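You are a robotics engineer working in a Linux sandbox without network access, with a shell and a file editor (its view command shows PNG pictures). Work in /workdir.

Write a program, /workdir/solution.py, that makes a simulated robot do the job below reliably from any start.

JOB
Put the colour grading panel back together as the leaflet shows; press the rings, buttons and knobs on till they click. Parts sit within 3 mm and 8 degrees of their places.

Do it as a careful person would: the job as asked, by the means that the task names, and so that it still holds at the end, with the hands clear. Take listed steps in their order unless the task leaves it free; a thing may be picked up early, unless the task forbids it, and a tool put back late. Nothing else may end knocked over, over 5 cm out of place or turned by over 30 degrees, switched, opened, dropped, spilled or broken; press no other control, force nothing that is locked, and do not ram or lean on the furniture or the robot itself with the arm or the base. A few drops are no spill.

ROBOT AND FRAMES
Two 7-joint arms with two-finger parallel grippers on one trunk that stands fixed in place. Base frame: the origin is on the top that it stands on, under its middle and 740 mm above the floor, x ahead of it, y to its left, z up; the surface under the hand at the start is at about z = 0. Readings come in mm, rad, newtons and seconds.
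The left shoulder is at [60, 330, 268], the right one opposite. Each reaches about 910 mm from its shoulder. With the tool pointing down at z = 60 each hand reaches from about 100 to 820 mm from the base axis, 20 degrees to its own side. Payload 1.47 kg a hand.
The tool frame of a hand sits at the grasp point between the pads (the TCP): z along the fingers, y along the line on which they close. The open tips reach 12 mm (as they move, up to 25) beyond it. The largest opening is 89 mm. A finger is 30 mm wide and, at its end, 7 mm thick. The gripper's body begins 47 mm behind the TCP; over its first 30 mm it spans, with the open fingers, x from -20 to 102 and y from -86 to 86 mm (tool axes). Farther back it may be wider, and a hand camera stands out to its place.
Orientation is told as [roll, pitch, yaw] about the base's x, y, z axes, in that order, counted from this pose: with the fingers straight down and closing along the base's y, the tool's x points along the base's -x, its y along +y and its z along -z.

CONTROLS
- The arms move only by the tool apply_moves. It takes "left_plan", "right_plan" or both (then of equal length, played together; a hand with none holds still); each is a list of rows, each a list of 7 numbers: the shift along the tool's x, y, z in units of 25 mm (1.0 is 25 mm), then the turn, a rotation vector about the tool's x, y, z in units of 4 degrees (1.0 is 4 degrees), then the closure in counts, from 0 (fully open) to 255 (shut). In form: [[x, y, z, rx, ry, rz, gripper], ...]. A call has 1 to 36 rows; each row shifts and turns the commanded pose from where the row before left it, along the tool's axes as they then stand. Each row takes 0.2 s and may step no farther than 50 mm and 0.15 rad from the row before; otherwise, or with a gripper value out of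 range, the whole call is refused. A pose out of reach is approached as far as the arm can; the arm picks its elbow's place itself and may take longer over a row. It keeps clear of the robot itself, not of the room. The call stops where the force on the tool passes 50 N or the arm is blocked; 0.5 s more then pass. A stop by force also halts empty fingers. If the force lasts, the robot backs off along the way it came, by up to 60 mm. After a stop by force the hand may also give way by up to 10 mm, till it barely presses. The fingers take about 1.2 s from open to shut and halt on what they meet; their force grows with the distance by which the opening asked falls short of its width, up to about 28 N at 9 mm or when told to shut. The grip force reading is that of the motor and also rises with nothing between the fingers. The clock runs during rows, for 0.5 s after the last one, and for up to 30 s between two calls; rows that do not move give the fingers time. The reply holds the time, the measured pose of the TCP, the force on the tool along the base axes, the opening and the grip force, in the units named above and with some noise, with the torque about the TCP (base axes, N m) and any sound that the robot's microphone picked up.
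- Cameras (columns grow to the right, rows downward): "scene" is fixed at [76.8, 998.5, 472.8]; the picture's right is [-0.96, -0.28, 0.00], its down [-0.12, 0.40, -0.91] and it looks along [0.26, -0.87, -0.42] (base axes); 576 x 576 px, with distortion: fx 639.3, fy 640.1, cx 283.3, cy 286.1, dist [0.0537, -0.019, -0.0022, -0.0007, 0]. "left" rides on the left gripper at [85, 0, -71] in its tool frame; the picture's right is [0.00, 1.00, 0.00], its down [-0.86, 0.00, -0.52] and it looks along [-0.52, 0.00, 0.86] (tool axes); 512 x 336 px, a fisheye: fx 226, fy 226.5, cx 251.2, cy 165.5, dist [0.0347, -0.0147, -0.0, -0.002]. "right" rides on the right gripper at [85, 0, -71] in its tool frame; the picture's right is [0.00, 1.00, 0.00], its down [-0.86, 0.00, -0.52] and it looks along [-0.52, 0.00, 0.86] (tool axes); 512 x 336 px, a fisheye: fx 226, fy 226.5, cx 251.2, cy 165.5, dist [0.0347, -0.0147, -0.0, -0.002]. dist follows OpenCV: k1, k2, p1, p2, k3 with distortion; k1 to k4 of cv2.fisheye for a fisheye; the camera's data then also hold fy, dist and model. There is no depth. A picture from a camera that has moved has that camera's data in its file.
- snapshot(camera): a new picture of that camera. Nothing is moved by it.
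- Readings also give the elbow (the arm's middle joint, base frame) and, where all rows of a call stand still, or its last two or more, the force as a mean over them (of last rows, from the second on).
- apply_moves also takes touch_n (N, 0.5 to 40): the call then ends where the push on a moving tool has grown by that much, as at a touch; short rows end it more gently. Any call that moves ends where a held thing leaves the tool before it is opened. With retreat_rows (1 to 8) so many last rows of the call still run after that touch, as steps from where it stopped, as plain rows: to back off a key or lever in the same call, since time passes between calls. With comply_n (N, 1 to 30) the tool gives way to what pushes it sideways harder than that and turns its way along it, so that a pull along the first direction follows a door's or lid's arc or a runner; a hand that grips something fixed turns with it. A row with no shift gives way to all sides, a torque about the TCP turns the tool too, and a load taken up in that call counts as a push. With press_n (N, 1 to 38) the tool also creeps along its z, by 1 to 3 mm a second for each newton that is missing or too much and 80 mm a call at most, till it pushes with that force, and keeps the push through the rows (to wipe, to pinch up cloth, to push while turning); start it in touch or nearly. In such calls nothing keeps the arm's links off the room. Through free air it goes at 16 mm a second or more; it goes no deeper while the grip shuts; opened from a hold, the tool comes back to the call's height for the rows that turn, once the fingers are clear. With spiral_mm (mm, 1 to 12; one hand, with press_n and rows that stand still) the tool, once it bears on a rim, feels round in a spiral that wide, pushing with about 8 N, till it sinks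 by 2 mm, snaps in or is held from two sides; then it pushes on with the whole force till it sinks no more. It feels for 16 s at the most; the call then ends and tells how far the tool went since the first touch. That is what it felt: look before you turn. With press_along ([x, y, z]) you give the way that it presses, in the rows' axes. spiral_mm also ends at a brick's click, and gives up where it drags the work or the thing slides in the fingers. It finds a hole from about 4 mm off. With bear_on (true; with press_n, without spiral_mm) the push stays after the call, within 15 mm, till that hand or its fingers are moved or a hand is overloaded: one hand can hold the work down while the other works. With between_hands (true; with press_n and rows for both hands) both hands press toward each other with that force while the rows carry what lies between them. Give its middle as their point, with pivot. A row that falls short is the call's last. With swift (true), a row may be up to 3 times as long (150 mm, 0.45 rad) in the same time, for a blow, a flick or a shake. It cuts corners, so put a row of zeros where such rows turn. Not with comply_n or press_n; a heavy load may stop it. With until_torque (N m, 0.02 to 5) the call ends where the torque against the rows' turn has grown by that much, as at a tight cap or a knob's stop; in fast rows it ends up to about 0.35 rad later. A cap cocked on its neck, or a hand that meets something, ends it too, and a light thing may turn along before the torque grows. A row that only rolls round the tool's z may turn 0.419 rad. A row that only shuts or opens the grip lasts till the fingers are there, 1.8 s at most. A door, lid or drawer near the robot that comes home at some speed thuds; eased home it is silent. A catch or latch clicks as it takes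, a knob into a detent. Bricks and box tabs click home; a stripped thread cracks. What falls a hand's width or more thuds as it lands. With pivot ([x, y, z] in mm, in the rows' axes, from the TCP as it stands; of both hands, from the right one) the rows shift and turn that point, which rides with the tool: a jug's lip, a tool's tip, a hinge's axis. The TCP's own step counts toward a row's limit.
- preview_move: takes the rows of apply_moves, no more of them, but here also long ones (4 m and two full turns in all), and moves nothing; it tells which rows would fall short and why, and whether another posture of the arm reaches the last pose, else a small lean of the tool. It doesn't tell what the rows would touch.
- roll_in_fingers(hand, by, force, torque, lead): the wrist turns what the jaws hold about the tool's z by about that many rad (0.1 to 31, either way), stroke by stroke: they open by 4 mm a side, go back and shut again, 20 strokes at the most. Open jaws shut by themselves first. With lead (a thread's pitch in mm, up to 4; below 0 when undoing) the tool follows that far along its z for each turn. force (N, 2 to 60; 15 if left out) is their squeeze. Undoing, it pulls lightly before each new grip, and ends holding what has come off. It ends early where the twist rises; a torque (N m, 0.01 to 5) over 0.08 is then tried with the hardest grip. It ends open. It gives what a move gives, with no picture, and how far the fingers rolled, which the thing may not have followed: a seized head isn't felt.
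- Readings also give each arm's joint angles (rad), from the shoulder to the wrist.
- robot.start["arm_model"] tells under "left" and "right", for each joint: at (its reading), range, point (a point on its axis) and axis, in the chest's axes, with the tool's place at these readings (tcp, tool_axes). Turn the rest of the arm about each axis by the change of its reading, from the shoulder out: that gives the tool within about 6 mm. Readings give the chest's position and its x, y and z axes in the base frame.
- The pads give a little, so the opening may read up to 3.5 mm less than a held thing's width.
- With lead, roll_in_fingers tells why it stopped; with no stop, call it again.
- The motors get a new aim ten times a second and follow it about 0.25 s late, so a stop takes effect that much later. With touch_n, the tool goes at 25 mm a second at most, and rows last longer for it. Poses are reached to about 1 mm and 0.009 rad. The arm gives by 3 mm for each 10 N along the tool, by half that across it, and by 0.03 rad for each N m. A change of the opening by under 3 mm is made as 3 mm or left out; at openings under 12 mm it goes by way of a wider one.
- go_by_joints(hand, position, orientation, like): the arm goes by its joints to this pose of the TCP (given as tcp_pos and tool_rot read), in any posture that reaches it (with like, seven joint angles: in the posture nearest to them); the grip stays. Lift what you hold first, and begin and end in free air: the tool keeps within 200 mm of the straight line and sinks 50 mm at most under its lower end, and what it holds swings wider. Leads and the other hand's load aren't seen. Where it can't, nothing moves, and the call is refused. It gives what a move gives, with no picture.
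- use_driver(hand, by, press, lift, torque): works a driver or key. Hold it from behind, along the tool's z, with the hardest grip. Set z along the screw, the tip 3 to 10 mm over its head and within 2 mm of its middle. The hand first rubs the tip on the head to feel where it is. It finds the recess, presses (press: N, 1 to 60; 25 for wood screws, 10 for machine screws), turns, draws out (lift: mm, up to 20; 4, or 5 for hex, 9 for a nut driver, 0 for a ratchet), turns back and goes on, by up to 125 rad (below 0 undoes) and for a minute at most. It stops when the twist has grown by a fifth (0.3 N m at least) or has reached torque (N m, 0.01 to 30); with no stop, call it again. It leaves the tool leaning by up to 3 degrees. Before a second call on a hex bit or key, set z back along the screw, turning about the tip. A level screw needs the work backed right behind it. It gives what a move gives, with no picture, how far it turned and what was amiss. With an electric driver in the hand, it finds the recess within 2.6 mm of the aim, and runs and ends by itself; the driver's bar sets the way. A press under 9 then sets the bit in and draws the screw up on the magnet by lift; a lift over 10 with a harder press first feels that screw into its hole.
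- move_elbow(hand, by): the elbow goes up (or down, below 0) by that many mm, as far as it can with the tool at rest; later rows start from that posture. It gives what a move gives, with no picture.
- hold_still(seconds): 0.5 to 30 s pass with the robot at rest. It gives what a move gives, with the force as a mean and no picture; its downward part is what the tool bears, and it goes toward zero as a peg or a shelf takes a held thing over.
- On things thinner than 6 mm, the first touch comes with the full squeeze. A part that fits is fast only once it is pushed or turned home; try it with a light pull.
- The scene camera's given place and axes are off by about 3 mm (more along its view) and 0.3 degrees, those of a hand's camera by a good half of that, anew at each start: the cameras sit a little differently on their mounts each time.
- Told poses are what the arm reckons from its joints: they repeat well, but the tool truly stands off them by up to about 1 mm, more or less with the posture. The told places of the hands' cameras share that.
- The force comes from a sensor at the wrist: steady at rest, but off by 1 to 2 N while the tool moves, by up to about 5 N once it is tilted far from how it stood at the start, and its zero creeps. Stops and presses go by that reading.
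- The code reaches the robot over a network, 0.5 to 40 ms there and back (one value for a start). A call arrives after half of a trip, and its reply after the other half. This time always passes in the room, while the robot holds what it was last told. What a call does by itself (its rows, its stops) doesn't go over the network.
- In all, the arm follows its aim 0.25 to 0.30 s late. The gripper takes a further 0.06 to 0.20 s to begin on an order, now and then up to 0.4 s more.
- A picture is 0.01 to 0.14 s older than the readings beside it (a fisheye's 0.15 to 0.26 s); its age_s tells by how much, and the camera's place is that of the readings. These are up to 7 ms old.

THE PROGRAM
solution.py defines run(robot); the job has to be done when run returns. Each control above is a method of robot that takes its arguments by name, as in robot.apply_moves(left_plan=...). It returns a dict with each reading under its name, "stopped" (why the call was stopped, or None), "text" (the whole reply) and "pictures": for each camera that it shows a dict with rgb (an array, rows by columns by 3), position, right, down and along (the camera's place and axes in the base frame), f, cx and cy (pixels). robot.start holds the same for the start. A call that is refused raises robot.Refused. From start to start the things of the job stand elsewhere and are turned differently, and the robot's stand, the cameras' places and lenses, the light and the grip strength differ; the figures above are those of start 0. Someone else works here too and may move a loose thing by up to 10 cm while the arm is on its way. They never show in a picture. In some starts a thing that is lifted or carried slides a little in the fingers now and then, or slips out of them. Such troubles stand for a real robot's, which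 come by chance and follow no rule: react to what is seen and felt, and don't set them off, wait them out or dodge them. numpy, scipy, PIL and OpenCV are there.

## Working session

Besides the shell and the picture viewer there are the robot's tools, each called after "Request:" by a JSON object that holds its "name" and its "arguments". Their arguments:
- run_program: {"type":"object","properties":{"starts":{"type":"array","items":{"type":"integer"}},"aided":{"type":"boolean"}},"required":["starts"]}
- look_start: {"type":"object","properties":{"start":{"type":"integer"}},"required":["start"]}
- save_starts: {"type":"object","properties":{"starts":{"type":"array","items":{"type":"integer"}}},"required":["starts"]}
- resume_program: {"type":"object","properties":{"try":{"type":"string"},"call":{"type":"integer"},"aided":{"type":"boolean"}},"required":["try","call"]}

Start 0 reads:
clock: 0.0
left_tcp_pos: [375.1, 270.6, 330.8]
left_tool_rot: [0.0, 0.0, 0.0]
left_ft_force: [0.0, 0.0, 0.0]
left_torque: [0.0, 0.0, 0.0]
left_grip_width: 88.8
left_grip_force: 0.1
left_joint angles: [0.677, -0.585, -0.36, 2.238, -0.197, 1.463, -2.747]
left_elbow: [-22.9, 420.1, 539.1]
right_tcp_pos: [387.9, -52.9, 344.4]
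right_tool_rot: [0.0, 0.0, 0.0]
right_ft_force: [0.0, 0.0, 0.0]
right_torque: [0.0, 0.0, 0.0]
right_grip_width: 88.8
right_grip_force: 0.1
right_joint angles: [0.646, -0.168, 0.049, 1.887, 0.009, 1.421, -2.447]
right_elbow: [61.1, -326.1, 565.9]
chest position: [-0.1, 0.2, 267.9]
chest axes: [[1.0, 0.0004, 0.0], [-0.0004, 1.0, 0.0], [0.0, 0.0, 1.0]]
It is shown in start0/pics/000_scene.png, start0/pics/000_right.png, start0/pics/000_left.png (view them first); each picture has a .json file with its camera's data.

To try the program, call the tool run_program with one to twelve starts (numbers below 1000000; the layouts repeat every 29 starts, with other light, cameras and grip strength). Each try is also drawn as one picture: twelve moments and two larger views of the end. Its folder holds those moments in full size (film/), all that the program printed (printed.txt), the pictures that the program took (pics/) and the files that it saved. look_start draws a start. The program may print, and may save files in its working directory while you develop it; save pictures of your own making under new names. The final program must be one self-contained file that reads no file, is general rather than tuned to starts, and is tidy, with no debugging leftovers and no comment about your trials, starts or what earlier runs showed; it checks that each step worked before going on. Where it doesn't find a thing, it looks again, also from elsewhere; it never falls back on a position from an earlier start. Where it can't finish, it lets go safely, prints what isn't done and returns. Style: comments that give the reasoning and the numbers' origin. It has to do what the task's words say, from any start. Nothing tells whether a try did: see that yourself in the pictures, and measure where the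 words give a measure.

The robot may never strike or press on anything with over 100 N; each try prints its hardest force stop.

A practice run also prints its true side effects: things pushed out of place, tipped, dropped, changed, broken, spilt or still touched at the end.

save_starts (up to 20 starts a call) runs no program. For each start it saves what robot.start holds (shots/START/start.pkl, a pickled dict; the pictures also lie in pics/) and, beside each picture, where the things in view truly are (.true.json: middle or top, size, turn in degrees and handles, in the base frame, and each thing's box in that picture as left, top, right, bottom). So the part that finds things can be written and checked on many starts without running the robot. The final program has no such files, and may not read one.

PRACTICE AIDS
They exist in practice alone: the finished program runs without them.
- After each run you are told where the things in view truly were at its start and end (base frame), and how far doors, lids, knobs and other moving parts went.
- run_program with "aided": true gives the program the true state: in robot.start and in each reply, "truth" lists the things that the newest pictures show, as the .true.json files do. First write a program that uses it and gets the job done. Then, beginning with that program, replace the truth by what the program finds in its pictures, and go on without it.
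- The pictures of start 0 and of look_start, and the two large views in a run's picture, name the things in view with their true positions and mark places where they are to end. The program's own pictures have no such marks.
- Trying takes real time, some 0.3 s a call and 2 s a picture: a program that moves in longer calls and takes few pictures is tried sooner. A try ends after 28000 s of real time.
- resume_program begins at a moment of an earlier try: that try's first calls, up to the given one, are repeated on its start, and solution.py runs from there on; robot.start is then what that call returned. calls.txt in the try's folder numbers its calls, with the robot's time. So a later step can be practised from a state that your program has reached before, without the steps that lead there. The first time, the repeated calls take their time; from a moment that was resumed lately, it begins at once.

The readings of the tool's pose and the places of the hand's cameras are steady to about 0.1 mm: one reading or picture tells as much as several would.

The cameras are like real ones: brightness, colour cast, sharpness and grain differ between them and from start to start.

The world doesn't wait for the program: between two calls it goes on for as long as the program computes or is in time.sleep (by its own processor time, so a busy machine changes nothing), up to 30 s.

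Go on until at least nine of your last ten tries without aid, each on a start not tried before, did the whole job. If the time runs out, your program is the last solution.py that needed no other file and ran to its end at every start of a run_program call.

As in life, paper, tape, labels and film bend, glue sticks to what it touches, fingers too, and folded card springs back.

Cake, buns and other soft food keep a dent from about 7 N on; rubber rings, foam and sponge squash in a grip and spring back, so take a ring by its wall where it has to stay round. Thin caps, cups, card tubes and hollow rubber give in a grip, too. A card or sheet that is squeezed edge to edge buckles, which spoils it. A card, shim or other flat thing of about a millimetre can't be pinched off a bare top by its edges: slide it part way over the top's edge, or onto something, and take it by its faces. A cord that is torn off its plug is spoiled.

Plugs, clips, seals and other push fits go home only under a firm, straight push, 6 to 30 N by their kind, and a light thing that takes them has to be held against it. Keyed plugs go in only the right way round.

```bash
cd /workdir; ls -laR . | head -50; nproc; free -g; python3 -c "import cv2, numpy, scipy; print(cv2.__version__, numpy.__version__, scipy.__version__)"; cat start0/pics/*.json
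```

```text
.:
total 16
drwxr-xr-x  4 agent agent 4096 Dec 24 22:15 .
drwxr-xr-x 22 root  root  4096 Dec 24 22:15 ..
drwxr-xr-x  2 agent agent 4096 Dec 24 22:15 pics
drwxr-xr-x  3 agent agent 4096 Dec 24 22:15 start0

./pics:
total 8
drwxr-xr-x 2 agent agent 4096 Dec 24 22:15 .
drwxr-xr-x 4 agent agent 4096 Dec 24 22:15 ..

./start0:
total 12
drwxr-xr-x 3 agent agent 4096 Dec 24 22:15 .
drwxr-xr-x 4 agent agent 4096 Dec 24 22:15 ..
drwxr-xr-x 2 agent agent 4096 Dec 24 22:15 pics

./start0/pics:
total 1044
drwxr-xr-x 2 agent agent   4096 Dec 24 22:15 .
drwxr-xr-x 3 agent agent   4096 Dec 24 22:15 ..
-rw-r--r-- 1 agent agent    265 Jan  1  1970 000_left.json
-rw-r--r-- 1 agent agent 245442 Jan  1  1970 000_left.png
-rw-r--r-- 1 agent agent    259 Jan  1  1970 000_right.json
-rw-r--r-- 1 agent agent 265654 Jan  1  1970 000_right.png
-rw-r--r-- 1 agent agent    270 Jan  1  1970 000_scene.json
-rw-r--r-- 1 agent agent 535865 Jan  1  1970 000_scene.png
2
               total        used        free      shared  buff/cache   available
Mem:               3           0           3           0           0           3
Swap:              0           0           0
4.12.0 2.3.5 1.16.1
{"position": [290.4, 271.0, 401.9], "right": [0.0008, 1.0, -0.0012], "down": [0.8559, -0.0, 0.5171], "along": [0.5171, -0.0014, -0.8559], "f": 226.0, "cx": 251.2, "cy": 165.5, "fy": 226.5, "dist": [0.0347, -0.0147, -0.0, -0.002], "model": "fisheye", "age_s": 0.213}{"position": [302.8, -52.8, 414.8], "right": [0.0009, 1.0, -0.0017], "down": [0.856, 0.0, 0.517], "along": [0.517, -0.002, -0.856], "f": 226.0, "cx": 251.2, "cy": 165.5, "fy": 226.5, "dist": [0.0347, -0.0147, -0.0, -0.002], "model": "fisheye", "age_s": 0.227}{"position": [76.8, 998.5, 472.8], "right": [-0.9595, -0.2817, 0.0], "down": [-0.118,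 0.402, -0.908], "along": [0.2558, -0.8712, -0.419], "f": 639.3, "cx": 283.3, "cy": 286.1, "fy": 640.1, "dist": [0.0537, -0.019, -0.0022, -0.0007, 0], "model": "radial", "age_s": 0.081}
```

View /workdir/start0/pics/000_scene.png

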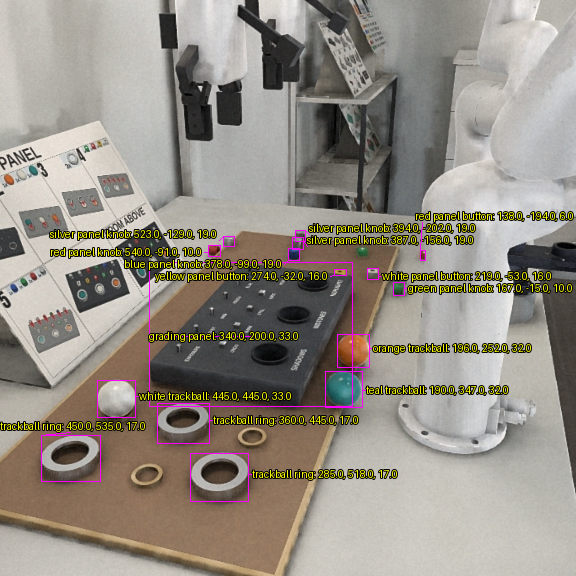

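View /workdir/start0/pics/000_right.png

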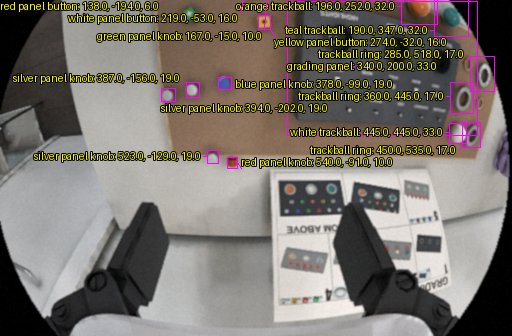

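View /workdir/start0/pics/000_left.png

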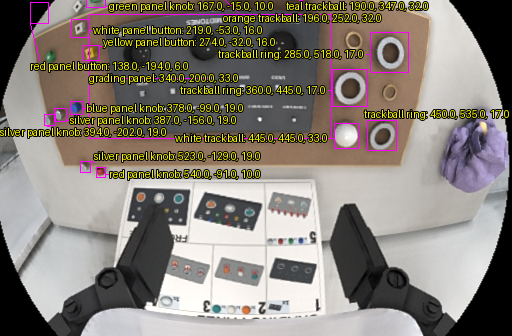

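Request:
{"name": "save_starts", "arguments": {"starts": [0,1,2,3,4,5,6,7,8,9,10,11,12,13,14,15,16,17,18,19]}}

```text
shots/0: start.pkl, pics/000_scene.true.json, pics/000_right.true.json, pics/000_left.true.json
shots/1: start.pkl, pics/000_scene.true.json, pics/000_right.true.json, pics/000_left.true.json
shots/2: start.pkl, pics/000_scene.true.json, pics/000_right.true.json, pics/000_left.true.json
shots/3: start.pkl, pics/000_scene.true.json, pics/000_right.true.json, pics/000_left.true.json
shots/4: start.pkl, pics/000_scene.true.json, pics/000_right.true.json, pics/000_left.true.json
shots/5: start.pkl, pics/000_scene.true.json, pics/000_right.true.json, pics/000_left.true.json
shots/6: start.pkl, pics/000_scene.true.json, pics/000_right.true.json, pics/000_left.true.json
shots/7: start.pkl, pics/000_scene.true.json, pics/000_right.true.json, pics/000_left.true.json
shots/8: start.pkl, pics/000_scene.true.json, pics/000_right.true.json, pics/000_left.true.json
shots/9: start.pkl, pics/000_scene.true.json, pics/000_right.true.json, pics/000_left.true.json
shots/10: start.pkl, pics/000_scene.true.json, pics/000_right.true.json, pics/000_left.true.json
shots/11: start.pkl, pics/000_scene.true.json, pics/000_right.true.json, pics/000_left.true.json
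shots/12: start.pkl, pics/000_scene.true.json, pics/000_right.true.json, pics/000_left.true.json
shots/13: start.pkl, pics/000_scene.true.json, pics/000_right.true.json, pics/000_left.true.json
shots/14: start.pkl, pics/000_scene.true.json, pics/000_right.true.json, pics/000_left.true.json
shots/15: start.pkl, pics/000_scene.true.json, pics/000_right.true.json, pics/000_left.true.json
shots/16: start.pkl, pics/000_scene.true.json, pics/000_right.true.json, pics/000_left.true.json
shots/17: start.pkl, pics/000_scene.true.json, pics/000_right.true.json, pics/000_left.true.json
shots/18: start.pkl, pics/000_scene.true.json, pics/000_right.true.json, pics/000_left.true.json
shots/19: start.pkl, pics/000_scene.true.json, pics/000_right.true.json, pics/000_left.true.json
```

Request:
{"name": "save_starts", "arguments": {"starts": [20,21,22,23,24,25,26,27,28]}}

```text
shots/20: start.pkl, pics/000_scene.true.json, pics/000_right.true.json, pics/000_left.true.json
shots/21: start.pkl, pics/000_scene.true.json, pics/000_right.true.json, pics/000_left.true.json
shots/22: start.pkl, pics/000_scene.true.json, pics/000_right.true.json, pics/000_left.true.json
shots/23: start.pkl, pics/000_scene.true.json, pics/000_right.true.json, pics/000_left.true.json
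shots/24: start.pkl, pics/000_scene.true.json, pics/000_right.true.json, pics/000_left.true.json
shots/25: start.pkl, pics/000_scene.true.json, pics/000_right.true.json, pics/000_left.true.json
shots/26: start.pkl, pics/000_scene.true.json, pics/000_right.true.json, pics/000_left.true.json
shots/27: start.pkl, pics/000_scene.true.json, pics/000_right.true.json, pics/000_left.true.json
shots/28: start.pkl, pics/000_scene.true.json, pics/000_right.true.json, pics/000_left.true.json
```

```bash
cd /workdir; ls -R shots/0; python3 -c "
import json,pickle
for c in ['scene','left']:
    t=json.load(open(f'shots/0/pics/000_{c}.true.json'))
    print(type(t))
    for x in (t if isinstance(t,list) else t.items()): print(x)
s=pickle.load(open('shots/0/start.pkl','rb'))
for k,v in s.items():
    if k=='pictures':
        for c,p in v.items(): print(c,{a:(b if a!='rgb' else b.shape) for a,b in p.items()})
    else: print(k,repr(v))
"
```

```text
shots/0:
pics
start.pkl

shots/0/pics:
000_left.json
000_left.png
000_left.true.json
000_right.json
000_right.png
000_right.true.json
000_scene.json
000_scene.png
000_scene.true.json
<class 'dict'>
('time_s', 0.0)
('things', [{'name': 'grading panel', 'centre': [340.0, 200.0, 33.0], 'size': [350.0, 200.0, 45.0], 'yaw': -90.0, 'tilt': 0, 'foot_top_z': [10.0, 55.0], 'box': [149, 262, 352, 406]}, {'name': 'teal trackball', 'centre': [190.0, 347.0, 32.0], 'size': [44.0, 44.0, 44.0], 'yaw': -168.0, 'tilt': 0, 'foot_top_z': [10.0, 54.0], 'box': [325, 371, 362, 407]}, {'name': 'white trackball', 'centre': [445.0, 445.0, 33.0], 'size': [44.0, 44.0, 44.0], 'yaw': -90.0, 'tilt': 0, 'foot_top_z': [11.0, 55.0], 'box': [97, 380, 135, 417]}, {'name': 'orange trackball', 'centre': [196.0, 252.0, 32.0], 'size': [44.0, 44.0, 44.0], 'yaw': 94.0, 'tilt': 0,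 'foot_top_z': [10.0, 54.0], 'box': [337, 334, 369, 367]}, {'name': 'trackball ring', 'centre': [285.0, 518.0, 17.0], 'size': [58.0, 58.0, 13.0], 'yaw': 96.0, 'tilt': 0, 'foot_top_z': [10.0, 23.0], 'box': [190, 453, 248, 501]}, {'name': 'trackball ring', 'centre': [360.0, 445.0, 17.0], 'size': [58.0, 58.0, 13.0], 'yaw': -90.0, 'tilt': 0, 'foot_top_z': [10.0, 23.0], 'box': [157, 403, 209, 443]}, {'name': 'trackball ring', 'centre': [450.0, 535.0, 17.0], 'size': [58.0, 58.0, 13.0], 'yaw': -90.0, 'tilt': 0, 'foot_top_z': [10.0, 23.0], 'box': [41, 435, 100, 481]}, {'name': 'silver panel knob', 'centre': [387.0, -156.0, 19.0], 'size': [20.0, 20.0, 17.0], 'yaw': -28.0, 'tilt': 0, 'foot_top_z': [10.0, 27.0], 'box': [292, 237, 303, 249]}, {'name': 'silver panel knob', 'centre': [523.0, -129.0, 19.0], 'size': [20.0, 20.0, 17.0], 'yaw': -106.0, 'tilt': 0, 'foot_top_z': [10.0, 27.0], 'box': [223, 236, 234, 246]}, {'name': 'red panel knob', 'centre': [540.0, -91.0, 10.0], 'size': [20.0, 20.0, 17.0], 'yaw': 87.0, 'tilt': 90, 'foot_top_z': [-4.0, 24.0], 'box': [208, 245, 220, 256]}, {'name': 'green panel knob', 'centre': [167.0, -15.0, 10.0], 'size': [20.0, 20.0, 17.0], 'yaw': 87.0, 'tilt': 90, 'foot_top_z': [-2.0, 21.0], 'box': [393, 282, 404, 295]}, {'name': 'blue panel knob', 'centre': [378.0, -99.0, 19.0], 'size': [20.0, 20.0, 17.0], 'yaw': 26.0, 'tilt': 0, 'foot_top_z': [10.0, 27.0], 'box': [288, 248, 299, 260]}, {'name': 'silver panel knob', 'centre': [394.0, -202.0, 19.0], 'size': [20.0, 20.0, 17.0], 'yaw': -29.0, 'tilt': 0, 'foot_top_z': [10.0, 27.0], 'box': [295, 230, 305, 241]}, {'name': 'white panel button', 'centre': [219.0, -53.0, 16.0], 'size': [19.0, 19.0, 12.0], 'yaw': 98.0, 'tilt': 0, 'foot_top_z': [10.0, 22.0], 'box': [367, 268, 378, 279]}, {'name': 'yellow panel button',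 'centre': [274.0, -32.0, 16.0], 'size': [19.0, 19.0, 12.0], 'yaw': 8.0, 'tilt': 0, 'foot_top_z': [10.0, 22.0], 'box': [334, 269, 346, 275]}, {'name': 'red panel button', 'centre': [138.0, -194.0, 6.0], 'size': [19.0, 19.0, 12.0], 'yaw': -82.0, 'tilt': 0, 'foot_top_z': [0.0, 12.0], 'box': [420, 250, 425, 260]}])
<class 'dict'>
('time_s', 0.0)
('things', [{'name': 'grading panel', 'centre': [340.0, 200.0, 33.0], 'size': [350.0, 200.0, 45.0], 'yaw': -90.0, 'tilt': 0, 'foot_top_z': [10.0, 55.0], 'box': [89, 14, 331, 138]}, {'name': 'teal trackball', 'centre': [190.0, 347.0, 32.0], 'size': [44.0, 44.0, 44.0], 'yaw': -168.0, 'tilt': 0, 'foot_top_z': [10.0, 54.0], 'box': [286, -32, 319, -2]}, {'name': 'white trackball', 'centre': [445.0, 445.0, 33.0], 'size': [44.0, 44.0, 44.0], 'yaw': -90.0, 'tilt': 0, 'foot_top_z': [11.0, 55.0], 'box': [334, 123, 358, 148]}, {'name': 'orange trackball', 'centre': [196.0, 252.0, 32.0], 'size': [44.0, 44.0, 44.0], 'yaw': 94.0, 'tilt': 0, 'foot_top_z': [10.0, 54.0], 'box': [223, -30, 254, -2]}, {'name': 'trackball ring', 'centre': [285.0, 518.0, 17.0], 'size': [58.0, 58.0, 13.0], 'yaw': 96.0, 'tilt': 0, 'foot_top_z': [10.0, 23.0], 'box': [370, 32, 408, 72]}, {'name': 'trackball ring', 'centre': [360.0, 445.0, 17.0], 'size': [58.0, 58.0, 13.0], 'yaw': -90.0, 'tilt': 0, 'foot_top_z': [10.0, 23.0], 'box': [332, 69, 367, 106]}, {'name': 'trackball ring', 'centre': [450.0, 535.0, 17.0], 'size': [58.0, 58.0, 13.0], 'yaw': -90.0, 'tilt': 0, 'foot_top_z': [10.0, 23.0], 'box': [367, 120, 396, 150]}, {'name': 'silver panel knob', 'centre': [387.0, -156.0, 19.0], 'size': [20.0, 20.0, 17.0], 'yaw': -28.0, 'tilt': 0, 'foot_top_z': [10.0, 27.0], 'box': [54, 108, 66, 121]}, {'name': 'silver panel knob', 'centre': [523.0, -129.0, 19.0], 'size': [20.0, 20.0, 17.0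], 'yaw': -106.0, 'tilt': 0, 'foot_top_z': [10.0, 27.0], 'box': [80, 161, 90, 172]}, {'name': 'red panel knob', 'centre': [540.0, -91.0, 10.0], 'size': [20.0, 20.0, 17.0], 'yaw': 87.0, 'tilt': 90, 'foot_top_z': [-4.0, 24.0], 'box': [96, 167, 105, 177]}, {'name': 'green panel knob', 'centre': [167.0, -15.0, 10.0], 'size': [20.0, 20.0, 17.0], 'yaw': 87.0, 'tilt': 90, 'foot_top_z': [-2.0, 21.0], 'box': [86, -11, 105, 7]}, {'name': 'blue panel knob', 'centre': [378.0, -99.0, 19.0], 'size': [20.0, 20.0, 17.0], 'yaw': 26.0, 'tilt': 0, 'foot_top_z': [10.0, 27.0], 'box': [70, 101, 82, 114]}, {'name': 'silver panel knob', 'centre': [394.0, -202.0, 19.0], 'size': [20.0, 20.0, 17.0], 'yaw': -29.0, 'tilt': 0, 'foot_top_z': [10.0, 27.0], 'box': [44, 114, 55, 125]}, {'name': 'white panel button', 'centre': [219.0, -53.0, 16.0], 'size': [19.0, 19.0, 12.0], 'yaw': 98.0, 'tilt': 0, 'foot_top_z': [10.0, 22.0], 'box': [71, 19, 89, 37]}, {'name': 'yellow panel button', 'centre': [274.0, -32.0, 16.0], 'size': [19.0, 19.0, 12.0], 'yaw': 8.0, 'tilt': 0, 'foot_top_z': [10.0, 22.0], 'box': [83, 45, 99, 60]}, {'name': 'red panel button', 'centre': [138.0, -194.0, 6.0], 'size': [19.0, 19.0, 12.0], 'yaw': -82.0, 'tilt': 0, 'foot_top_z': [0.0, 12.0], 'box': [30, 2, 48, 23]}])
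stopped None
text 'clock: 0.0\nleft_tcp_pos: [375.1, 270.6, 330.8]\nleft_tool_rot: [0.0, 0.0, 0.0]\nleft_ft_force: [0.0, 0.0, 0.0]\nleft_torque: [0.0, 0.0, 0.0]\nleft_grip_width: 88.8\nleft_grip_force: 0.1\nleft_joint angles: [0.677, -0.585, -0.36, 2.238, -0.197, 1.463, -2.747]\nleft_elbow: [-22.9, 420.1, 539.1]\nright_tcp_pos: [387.9, -52.9, 344.4]\nright_tool_rot: [0.0, 0.0, 0.0]\nright_ft_force: [0.0, 0.0, 0.0]\nright_torque: [0.0, 0.0, 0.0]\nright_grip_width: 88.8\nright_grip_force: 0.1\nright_joint angles: [0.646, -0.168, 0.049, 1.887, 0.009, 1.421, -2.447]\nright_elbow: [61.1, -326.1, 565.9]\nchest position: [-0.1, 0.2, 267.9]\nchest axes: [[1.0, 0.0004, 0.0], [-0.0004, 1.0, 0.0], [0.0, 0.0, 1.0]]'
clock 0.0
left_tcp_pos [375.1, 270.6, 330.8]
left_tool_rot [0.0, 0.0, 0.0]
left_ft_force [0.0, 0.0, 0.0]
left_torque [0.0, 0.0, 0.0]
left_grip_width 88.8
left_grip_force 0.1
left_joint angles [0.677, -0.585, -0.36, 2.238, -0.197, 1.463, -2.747]
left_elbow [-22.9, 420.1, 539.1]
right_tcp_pos [387.9, -52.9, 344.4]
right_tool_rot [0.0, 0.0, 0.0]
right_ft_force [0.0, 0.0, 0.0]
right_torque [0.0, 0.0, 0.0]
right_grip_width 88.8
right_grip_force 0.1
right_joint angles [0.646, -0.168, 0.049, 1.887, 0.009, 1.421, -2.447]
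right_elbow [61.1, -326.1, 565.9]
chest position [-0.1, 0.2, 267.9]
chest axes [[1.0, 0.0004, 0.0], [-0.0004, 1.0, 0.0], [0.0, 0.0, 1.0]]
scene {'position': array([ 76.8, 998.5, 472.8]), 'right': array([-0.9595, -0.2817,  0.    ]), 'down': array([-0.118,  0.402, -0.908]), 'along': array([ 0.2558, -0.8712, -0.419 ]), 'f': 639.3, 'cx': 283.3, 'cy': 286.1, 'fy': 640.1, 'dist': array([ 0.0537, -0.019 , -0.0022, -0.0007,  0.    ]), 'model': 'radial', 'age_s': 0.081, 'rgb': (576, 576, 3)}
right {'position': array([302.8, -52.8, 414.8]), 'right': array([ 9.0e-04,  1.0e+00, -1.7e-03]), 'down': array([0.856, 0.   , 0.517]), 'along': array([ 0.517, -0.002, -0.856]), 'f': 226.0, 'cx': 251.2, 'cy': 165.5, 'fy': 226.5, 'dist': array([ 0.0347, -0.0147, -0.    , -0.002 ]), 'model': 'fisheye', 'age_s': 0.227, 'rgb': (336, 512, 3)}
left {'position': array([290.4, 271. , 401.9]), 'right': array([ 8.0e-04,  1.0e+00, -1.2e-03]), 'down': array([ 0.8559, -0.    ,  0.5171]), 'along': array([ 0.5171, -0.0014, -0.8559]), 'f': 226.0, 'cx': 251.2, 'cy': 165.5, 'fy': 226.5, 'dist': array([ 0.0347, -0.0147, -0.    , -0.002 ]), 'model': 'fisheye', 'age_s': 0.213, 'rgb': (336, 512, 3)}
arm_model {'left': {'at': [0.67719, -0.58486, -0.35989, 2.23699, -0.1967, 1.46189, -2.74662], 'range': [[-3.05433, 3.05433], [-2.02458, 2.05949], [-3.05433, 3.05433], [-0.05236, 3.15905], [-3.05433, 3.05433], [-1.65806, 3.10669], [-3.05433, 3.05433]], 'point': [[60.0, 330.0, 0.0], [60.0, 330.0, 0.0], [-66.1, 431.3, 244.3], [-22.5, 420.1, 271.5], [305.2, 299.9, 309.7], [305.2, 299.9, 309.7], [375.3, 270.7, 212.6]], 'axis': [[0.0, 0.0, -1.0], [0.6266, 0.7793, 0.0], [0.4302, -0.3459, -0.8338], [0.3575, 0.9134, -0.1944], [-0.9175, 0.3824, 0.1091], [0.3847, 0.9231, -0.0002], [0.0004, 0.0, 1.0]], 'slides': [False, False, False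, False, False, False, False], 'tcp': [375.3, 270.7, 62.8], 'tool_axes': [[-1.0, -0.0001, 0.0004], [-0.0001, 1.0, 0.0], [-0.0004, 0.0, -1.0]]}, 'right': {'at': [0.64647, -0.16738, 0.04957, 1.88757, 0.00803, 1.4214, -2.4473], 'range': [[-3.05433, 3.05433], [-2.02458, 2.05949], [-3.05433, 3.05433], [-0.05236, 3.15905], [-3.05433, 3.05433], [-1.65806, 3.10669], [-3.05433, 3.05433]], 'point': [[60.0, -330.0, 0.0], [60.0, -330.0, 0.0], [21.0, -359.4, 288.9], [60.7, -326.2, 297.7], [329.5, -101.6, 323.3], [329.5, -101.6, 323.3], [387.9, -53.0, 226.3]], 'axis': [[0.0, 0.0, 1.0], [-0.6024, 0.7982, 0.0], [-0.133, -0.1004, 0.986], [-0.6407, 0.7677, -0.0083], [0.76, 0.6326, -0.149], [-0.6398, 0.7685, -0.0003], [0.0001, -0.0003, -1.0]], 'slides': [False, False, False, False, False, False, False], 'tcp': [387.9, -53.1, 76.5], 'tool_axes': [[-1.0, 0.0, -0.0001], [0.0, 1.0, -0.0003], [0.0001, -0.0003, -1.0]]}}
```

```bash
cd /workdir; mkdir -p v; cat > mont.py <<'E'
import sys,cv2,numpy as np
def mont(files,cols,out,scale=1.0,labels=None):
    ims=[cv2.imread(f) if isinstance(f,str) else f for f in files]
    ims=[cv2.resize(i,None,fx=scale,fy=scale,interpolation=cv2.INTER_CUBIC if scale>1 else cv2.INTER_AREA) for i in ims]
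    h=max(i.shape[0] for i in ims); w=max(i.shape[1] for i in ims)
    rows=(len(ims)+cols-1)//cols
    M=np.zeros((rows*h,cols*w,3),np.uint8)
    for k,i in enumerate(ims):
        i=i.copy()
        if i.ndim==2: i=cv2.cvtColor(i,cv2.COLOR_GRAY2BGR)
        if labels: cv2.putText(i,str(labels[k]),(3,14),0,0.5,(0,255,255),1)
        M[k//cols*h:k//cols*h+i.shape[0],k%cols*w:k%cols*w+i.shape[1]]=i
    cv2.imwrite(out,M)
if __name__=='__main__':
    mont(sys.argv[4:],int(sys.argv[1]),sys.argv[3],float(sys.argv[2]),[f[-28:] for f in sys.argv[4:]])
E
python3 mont.py 1 2.5 v/a.png shots/0/pics/000_scene.png; python3 mont.py 1 3 v/b.png shots/0/pics/000_left.png
python3 mont.py 3 1 v/c.png shots/{1,2,3,4,5,6,7,8,9}/pics/000_scene.png
```

```text
(no output)
```

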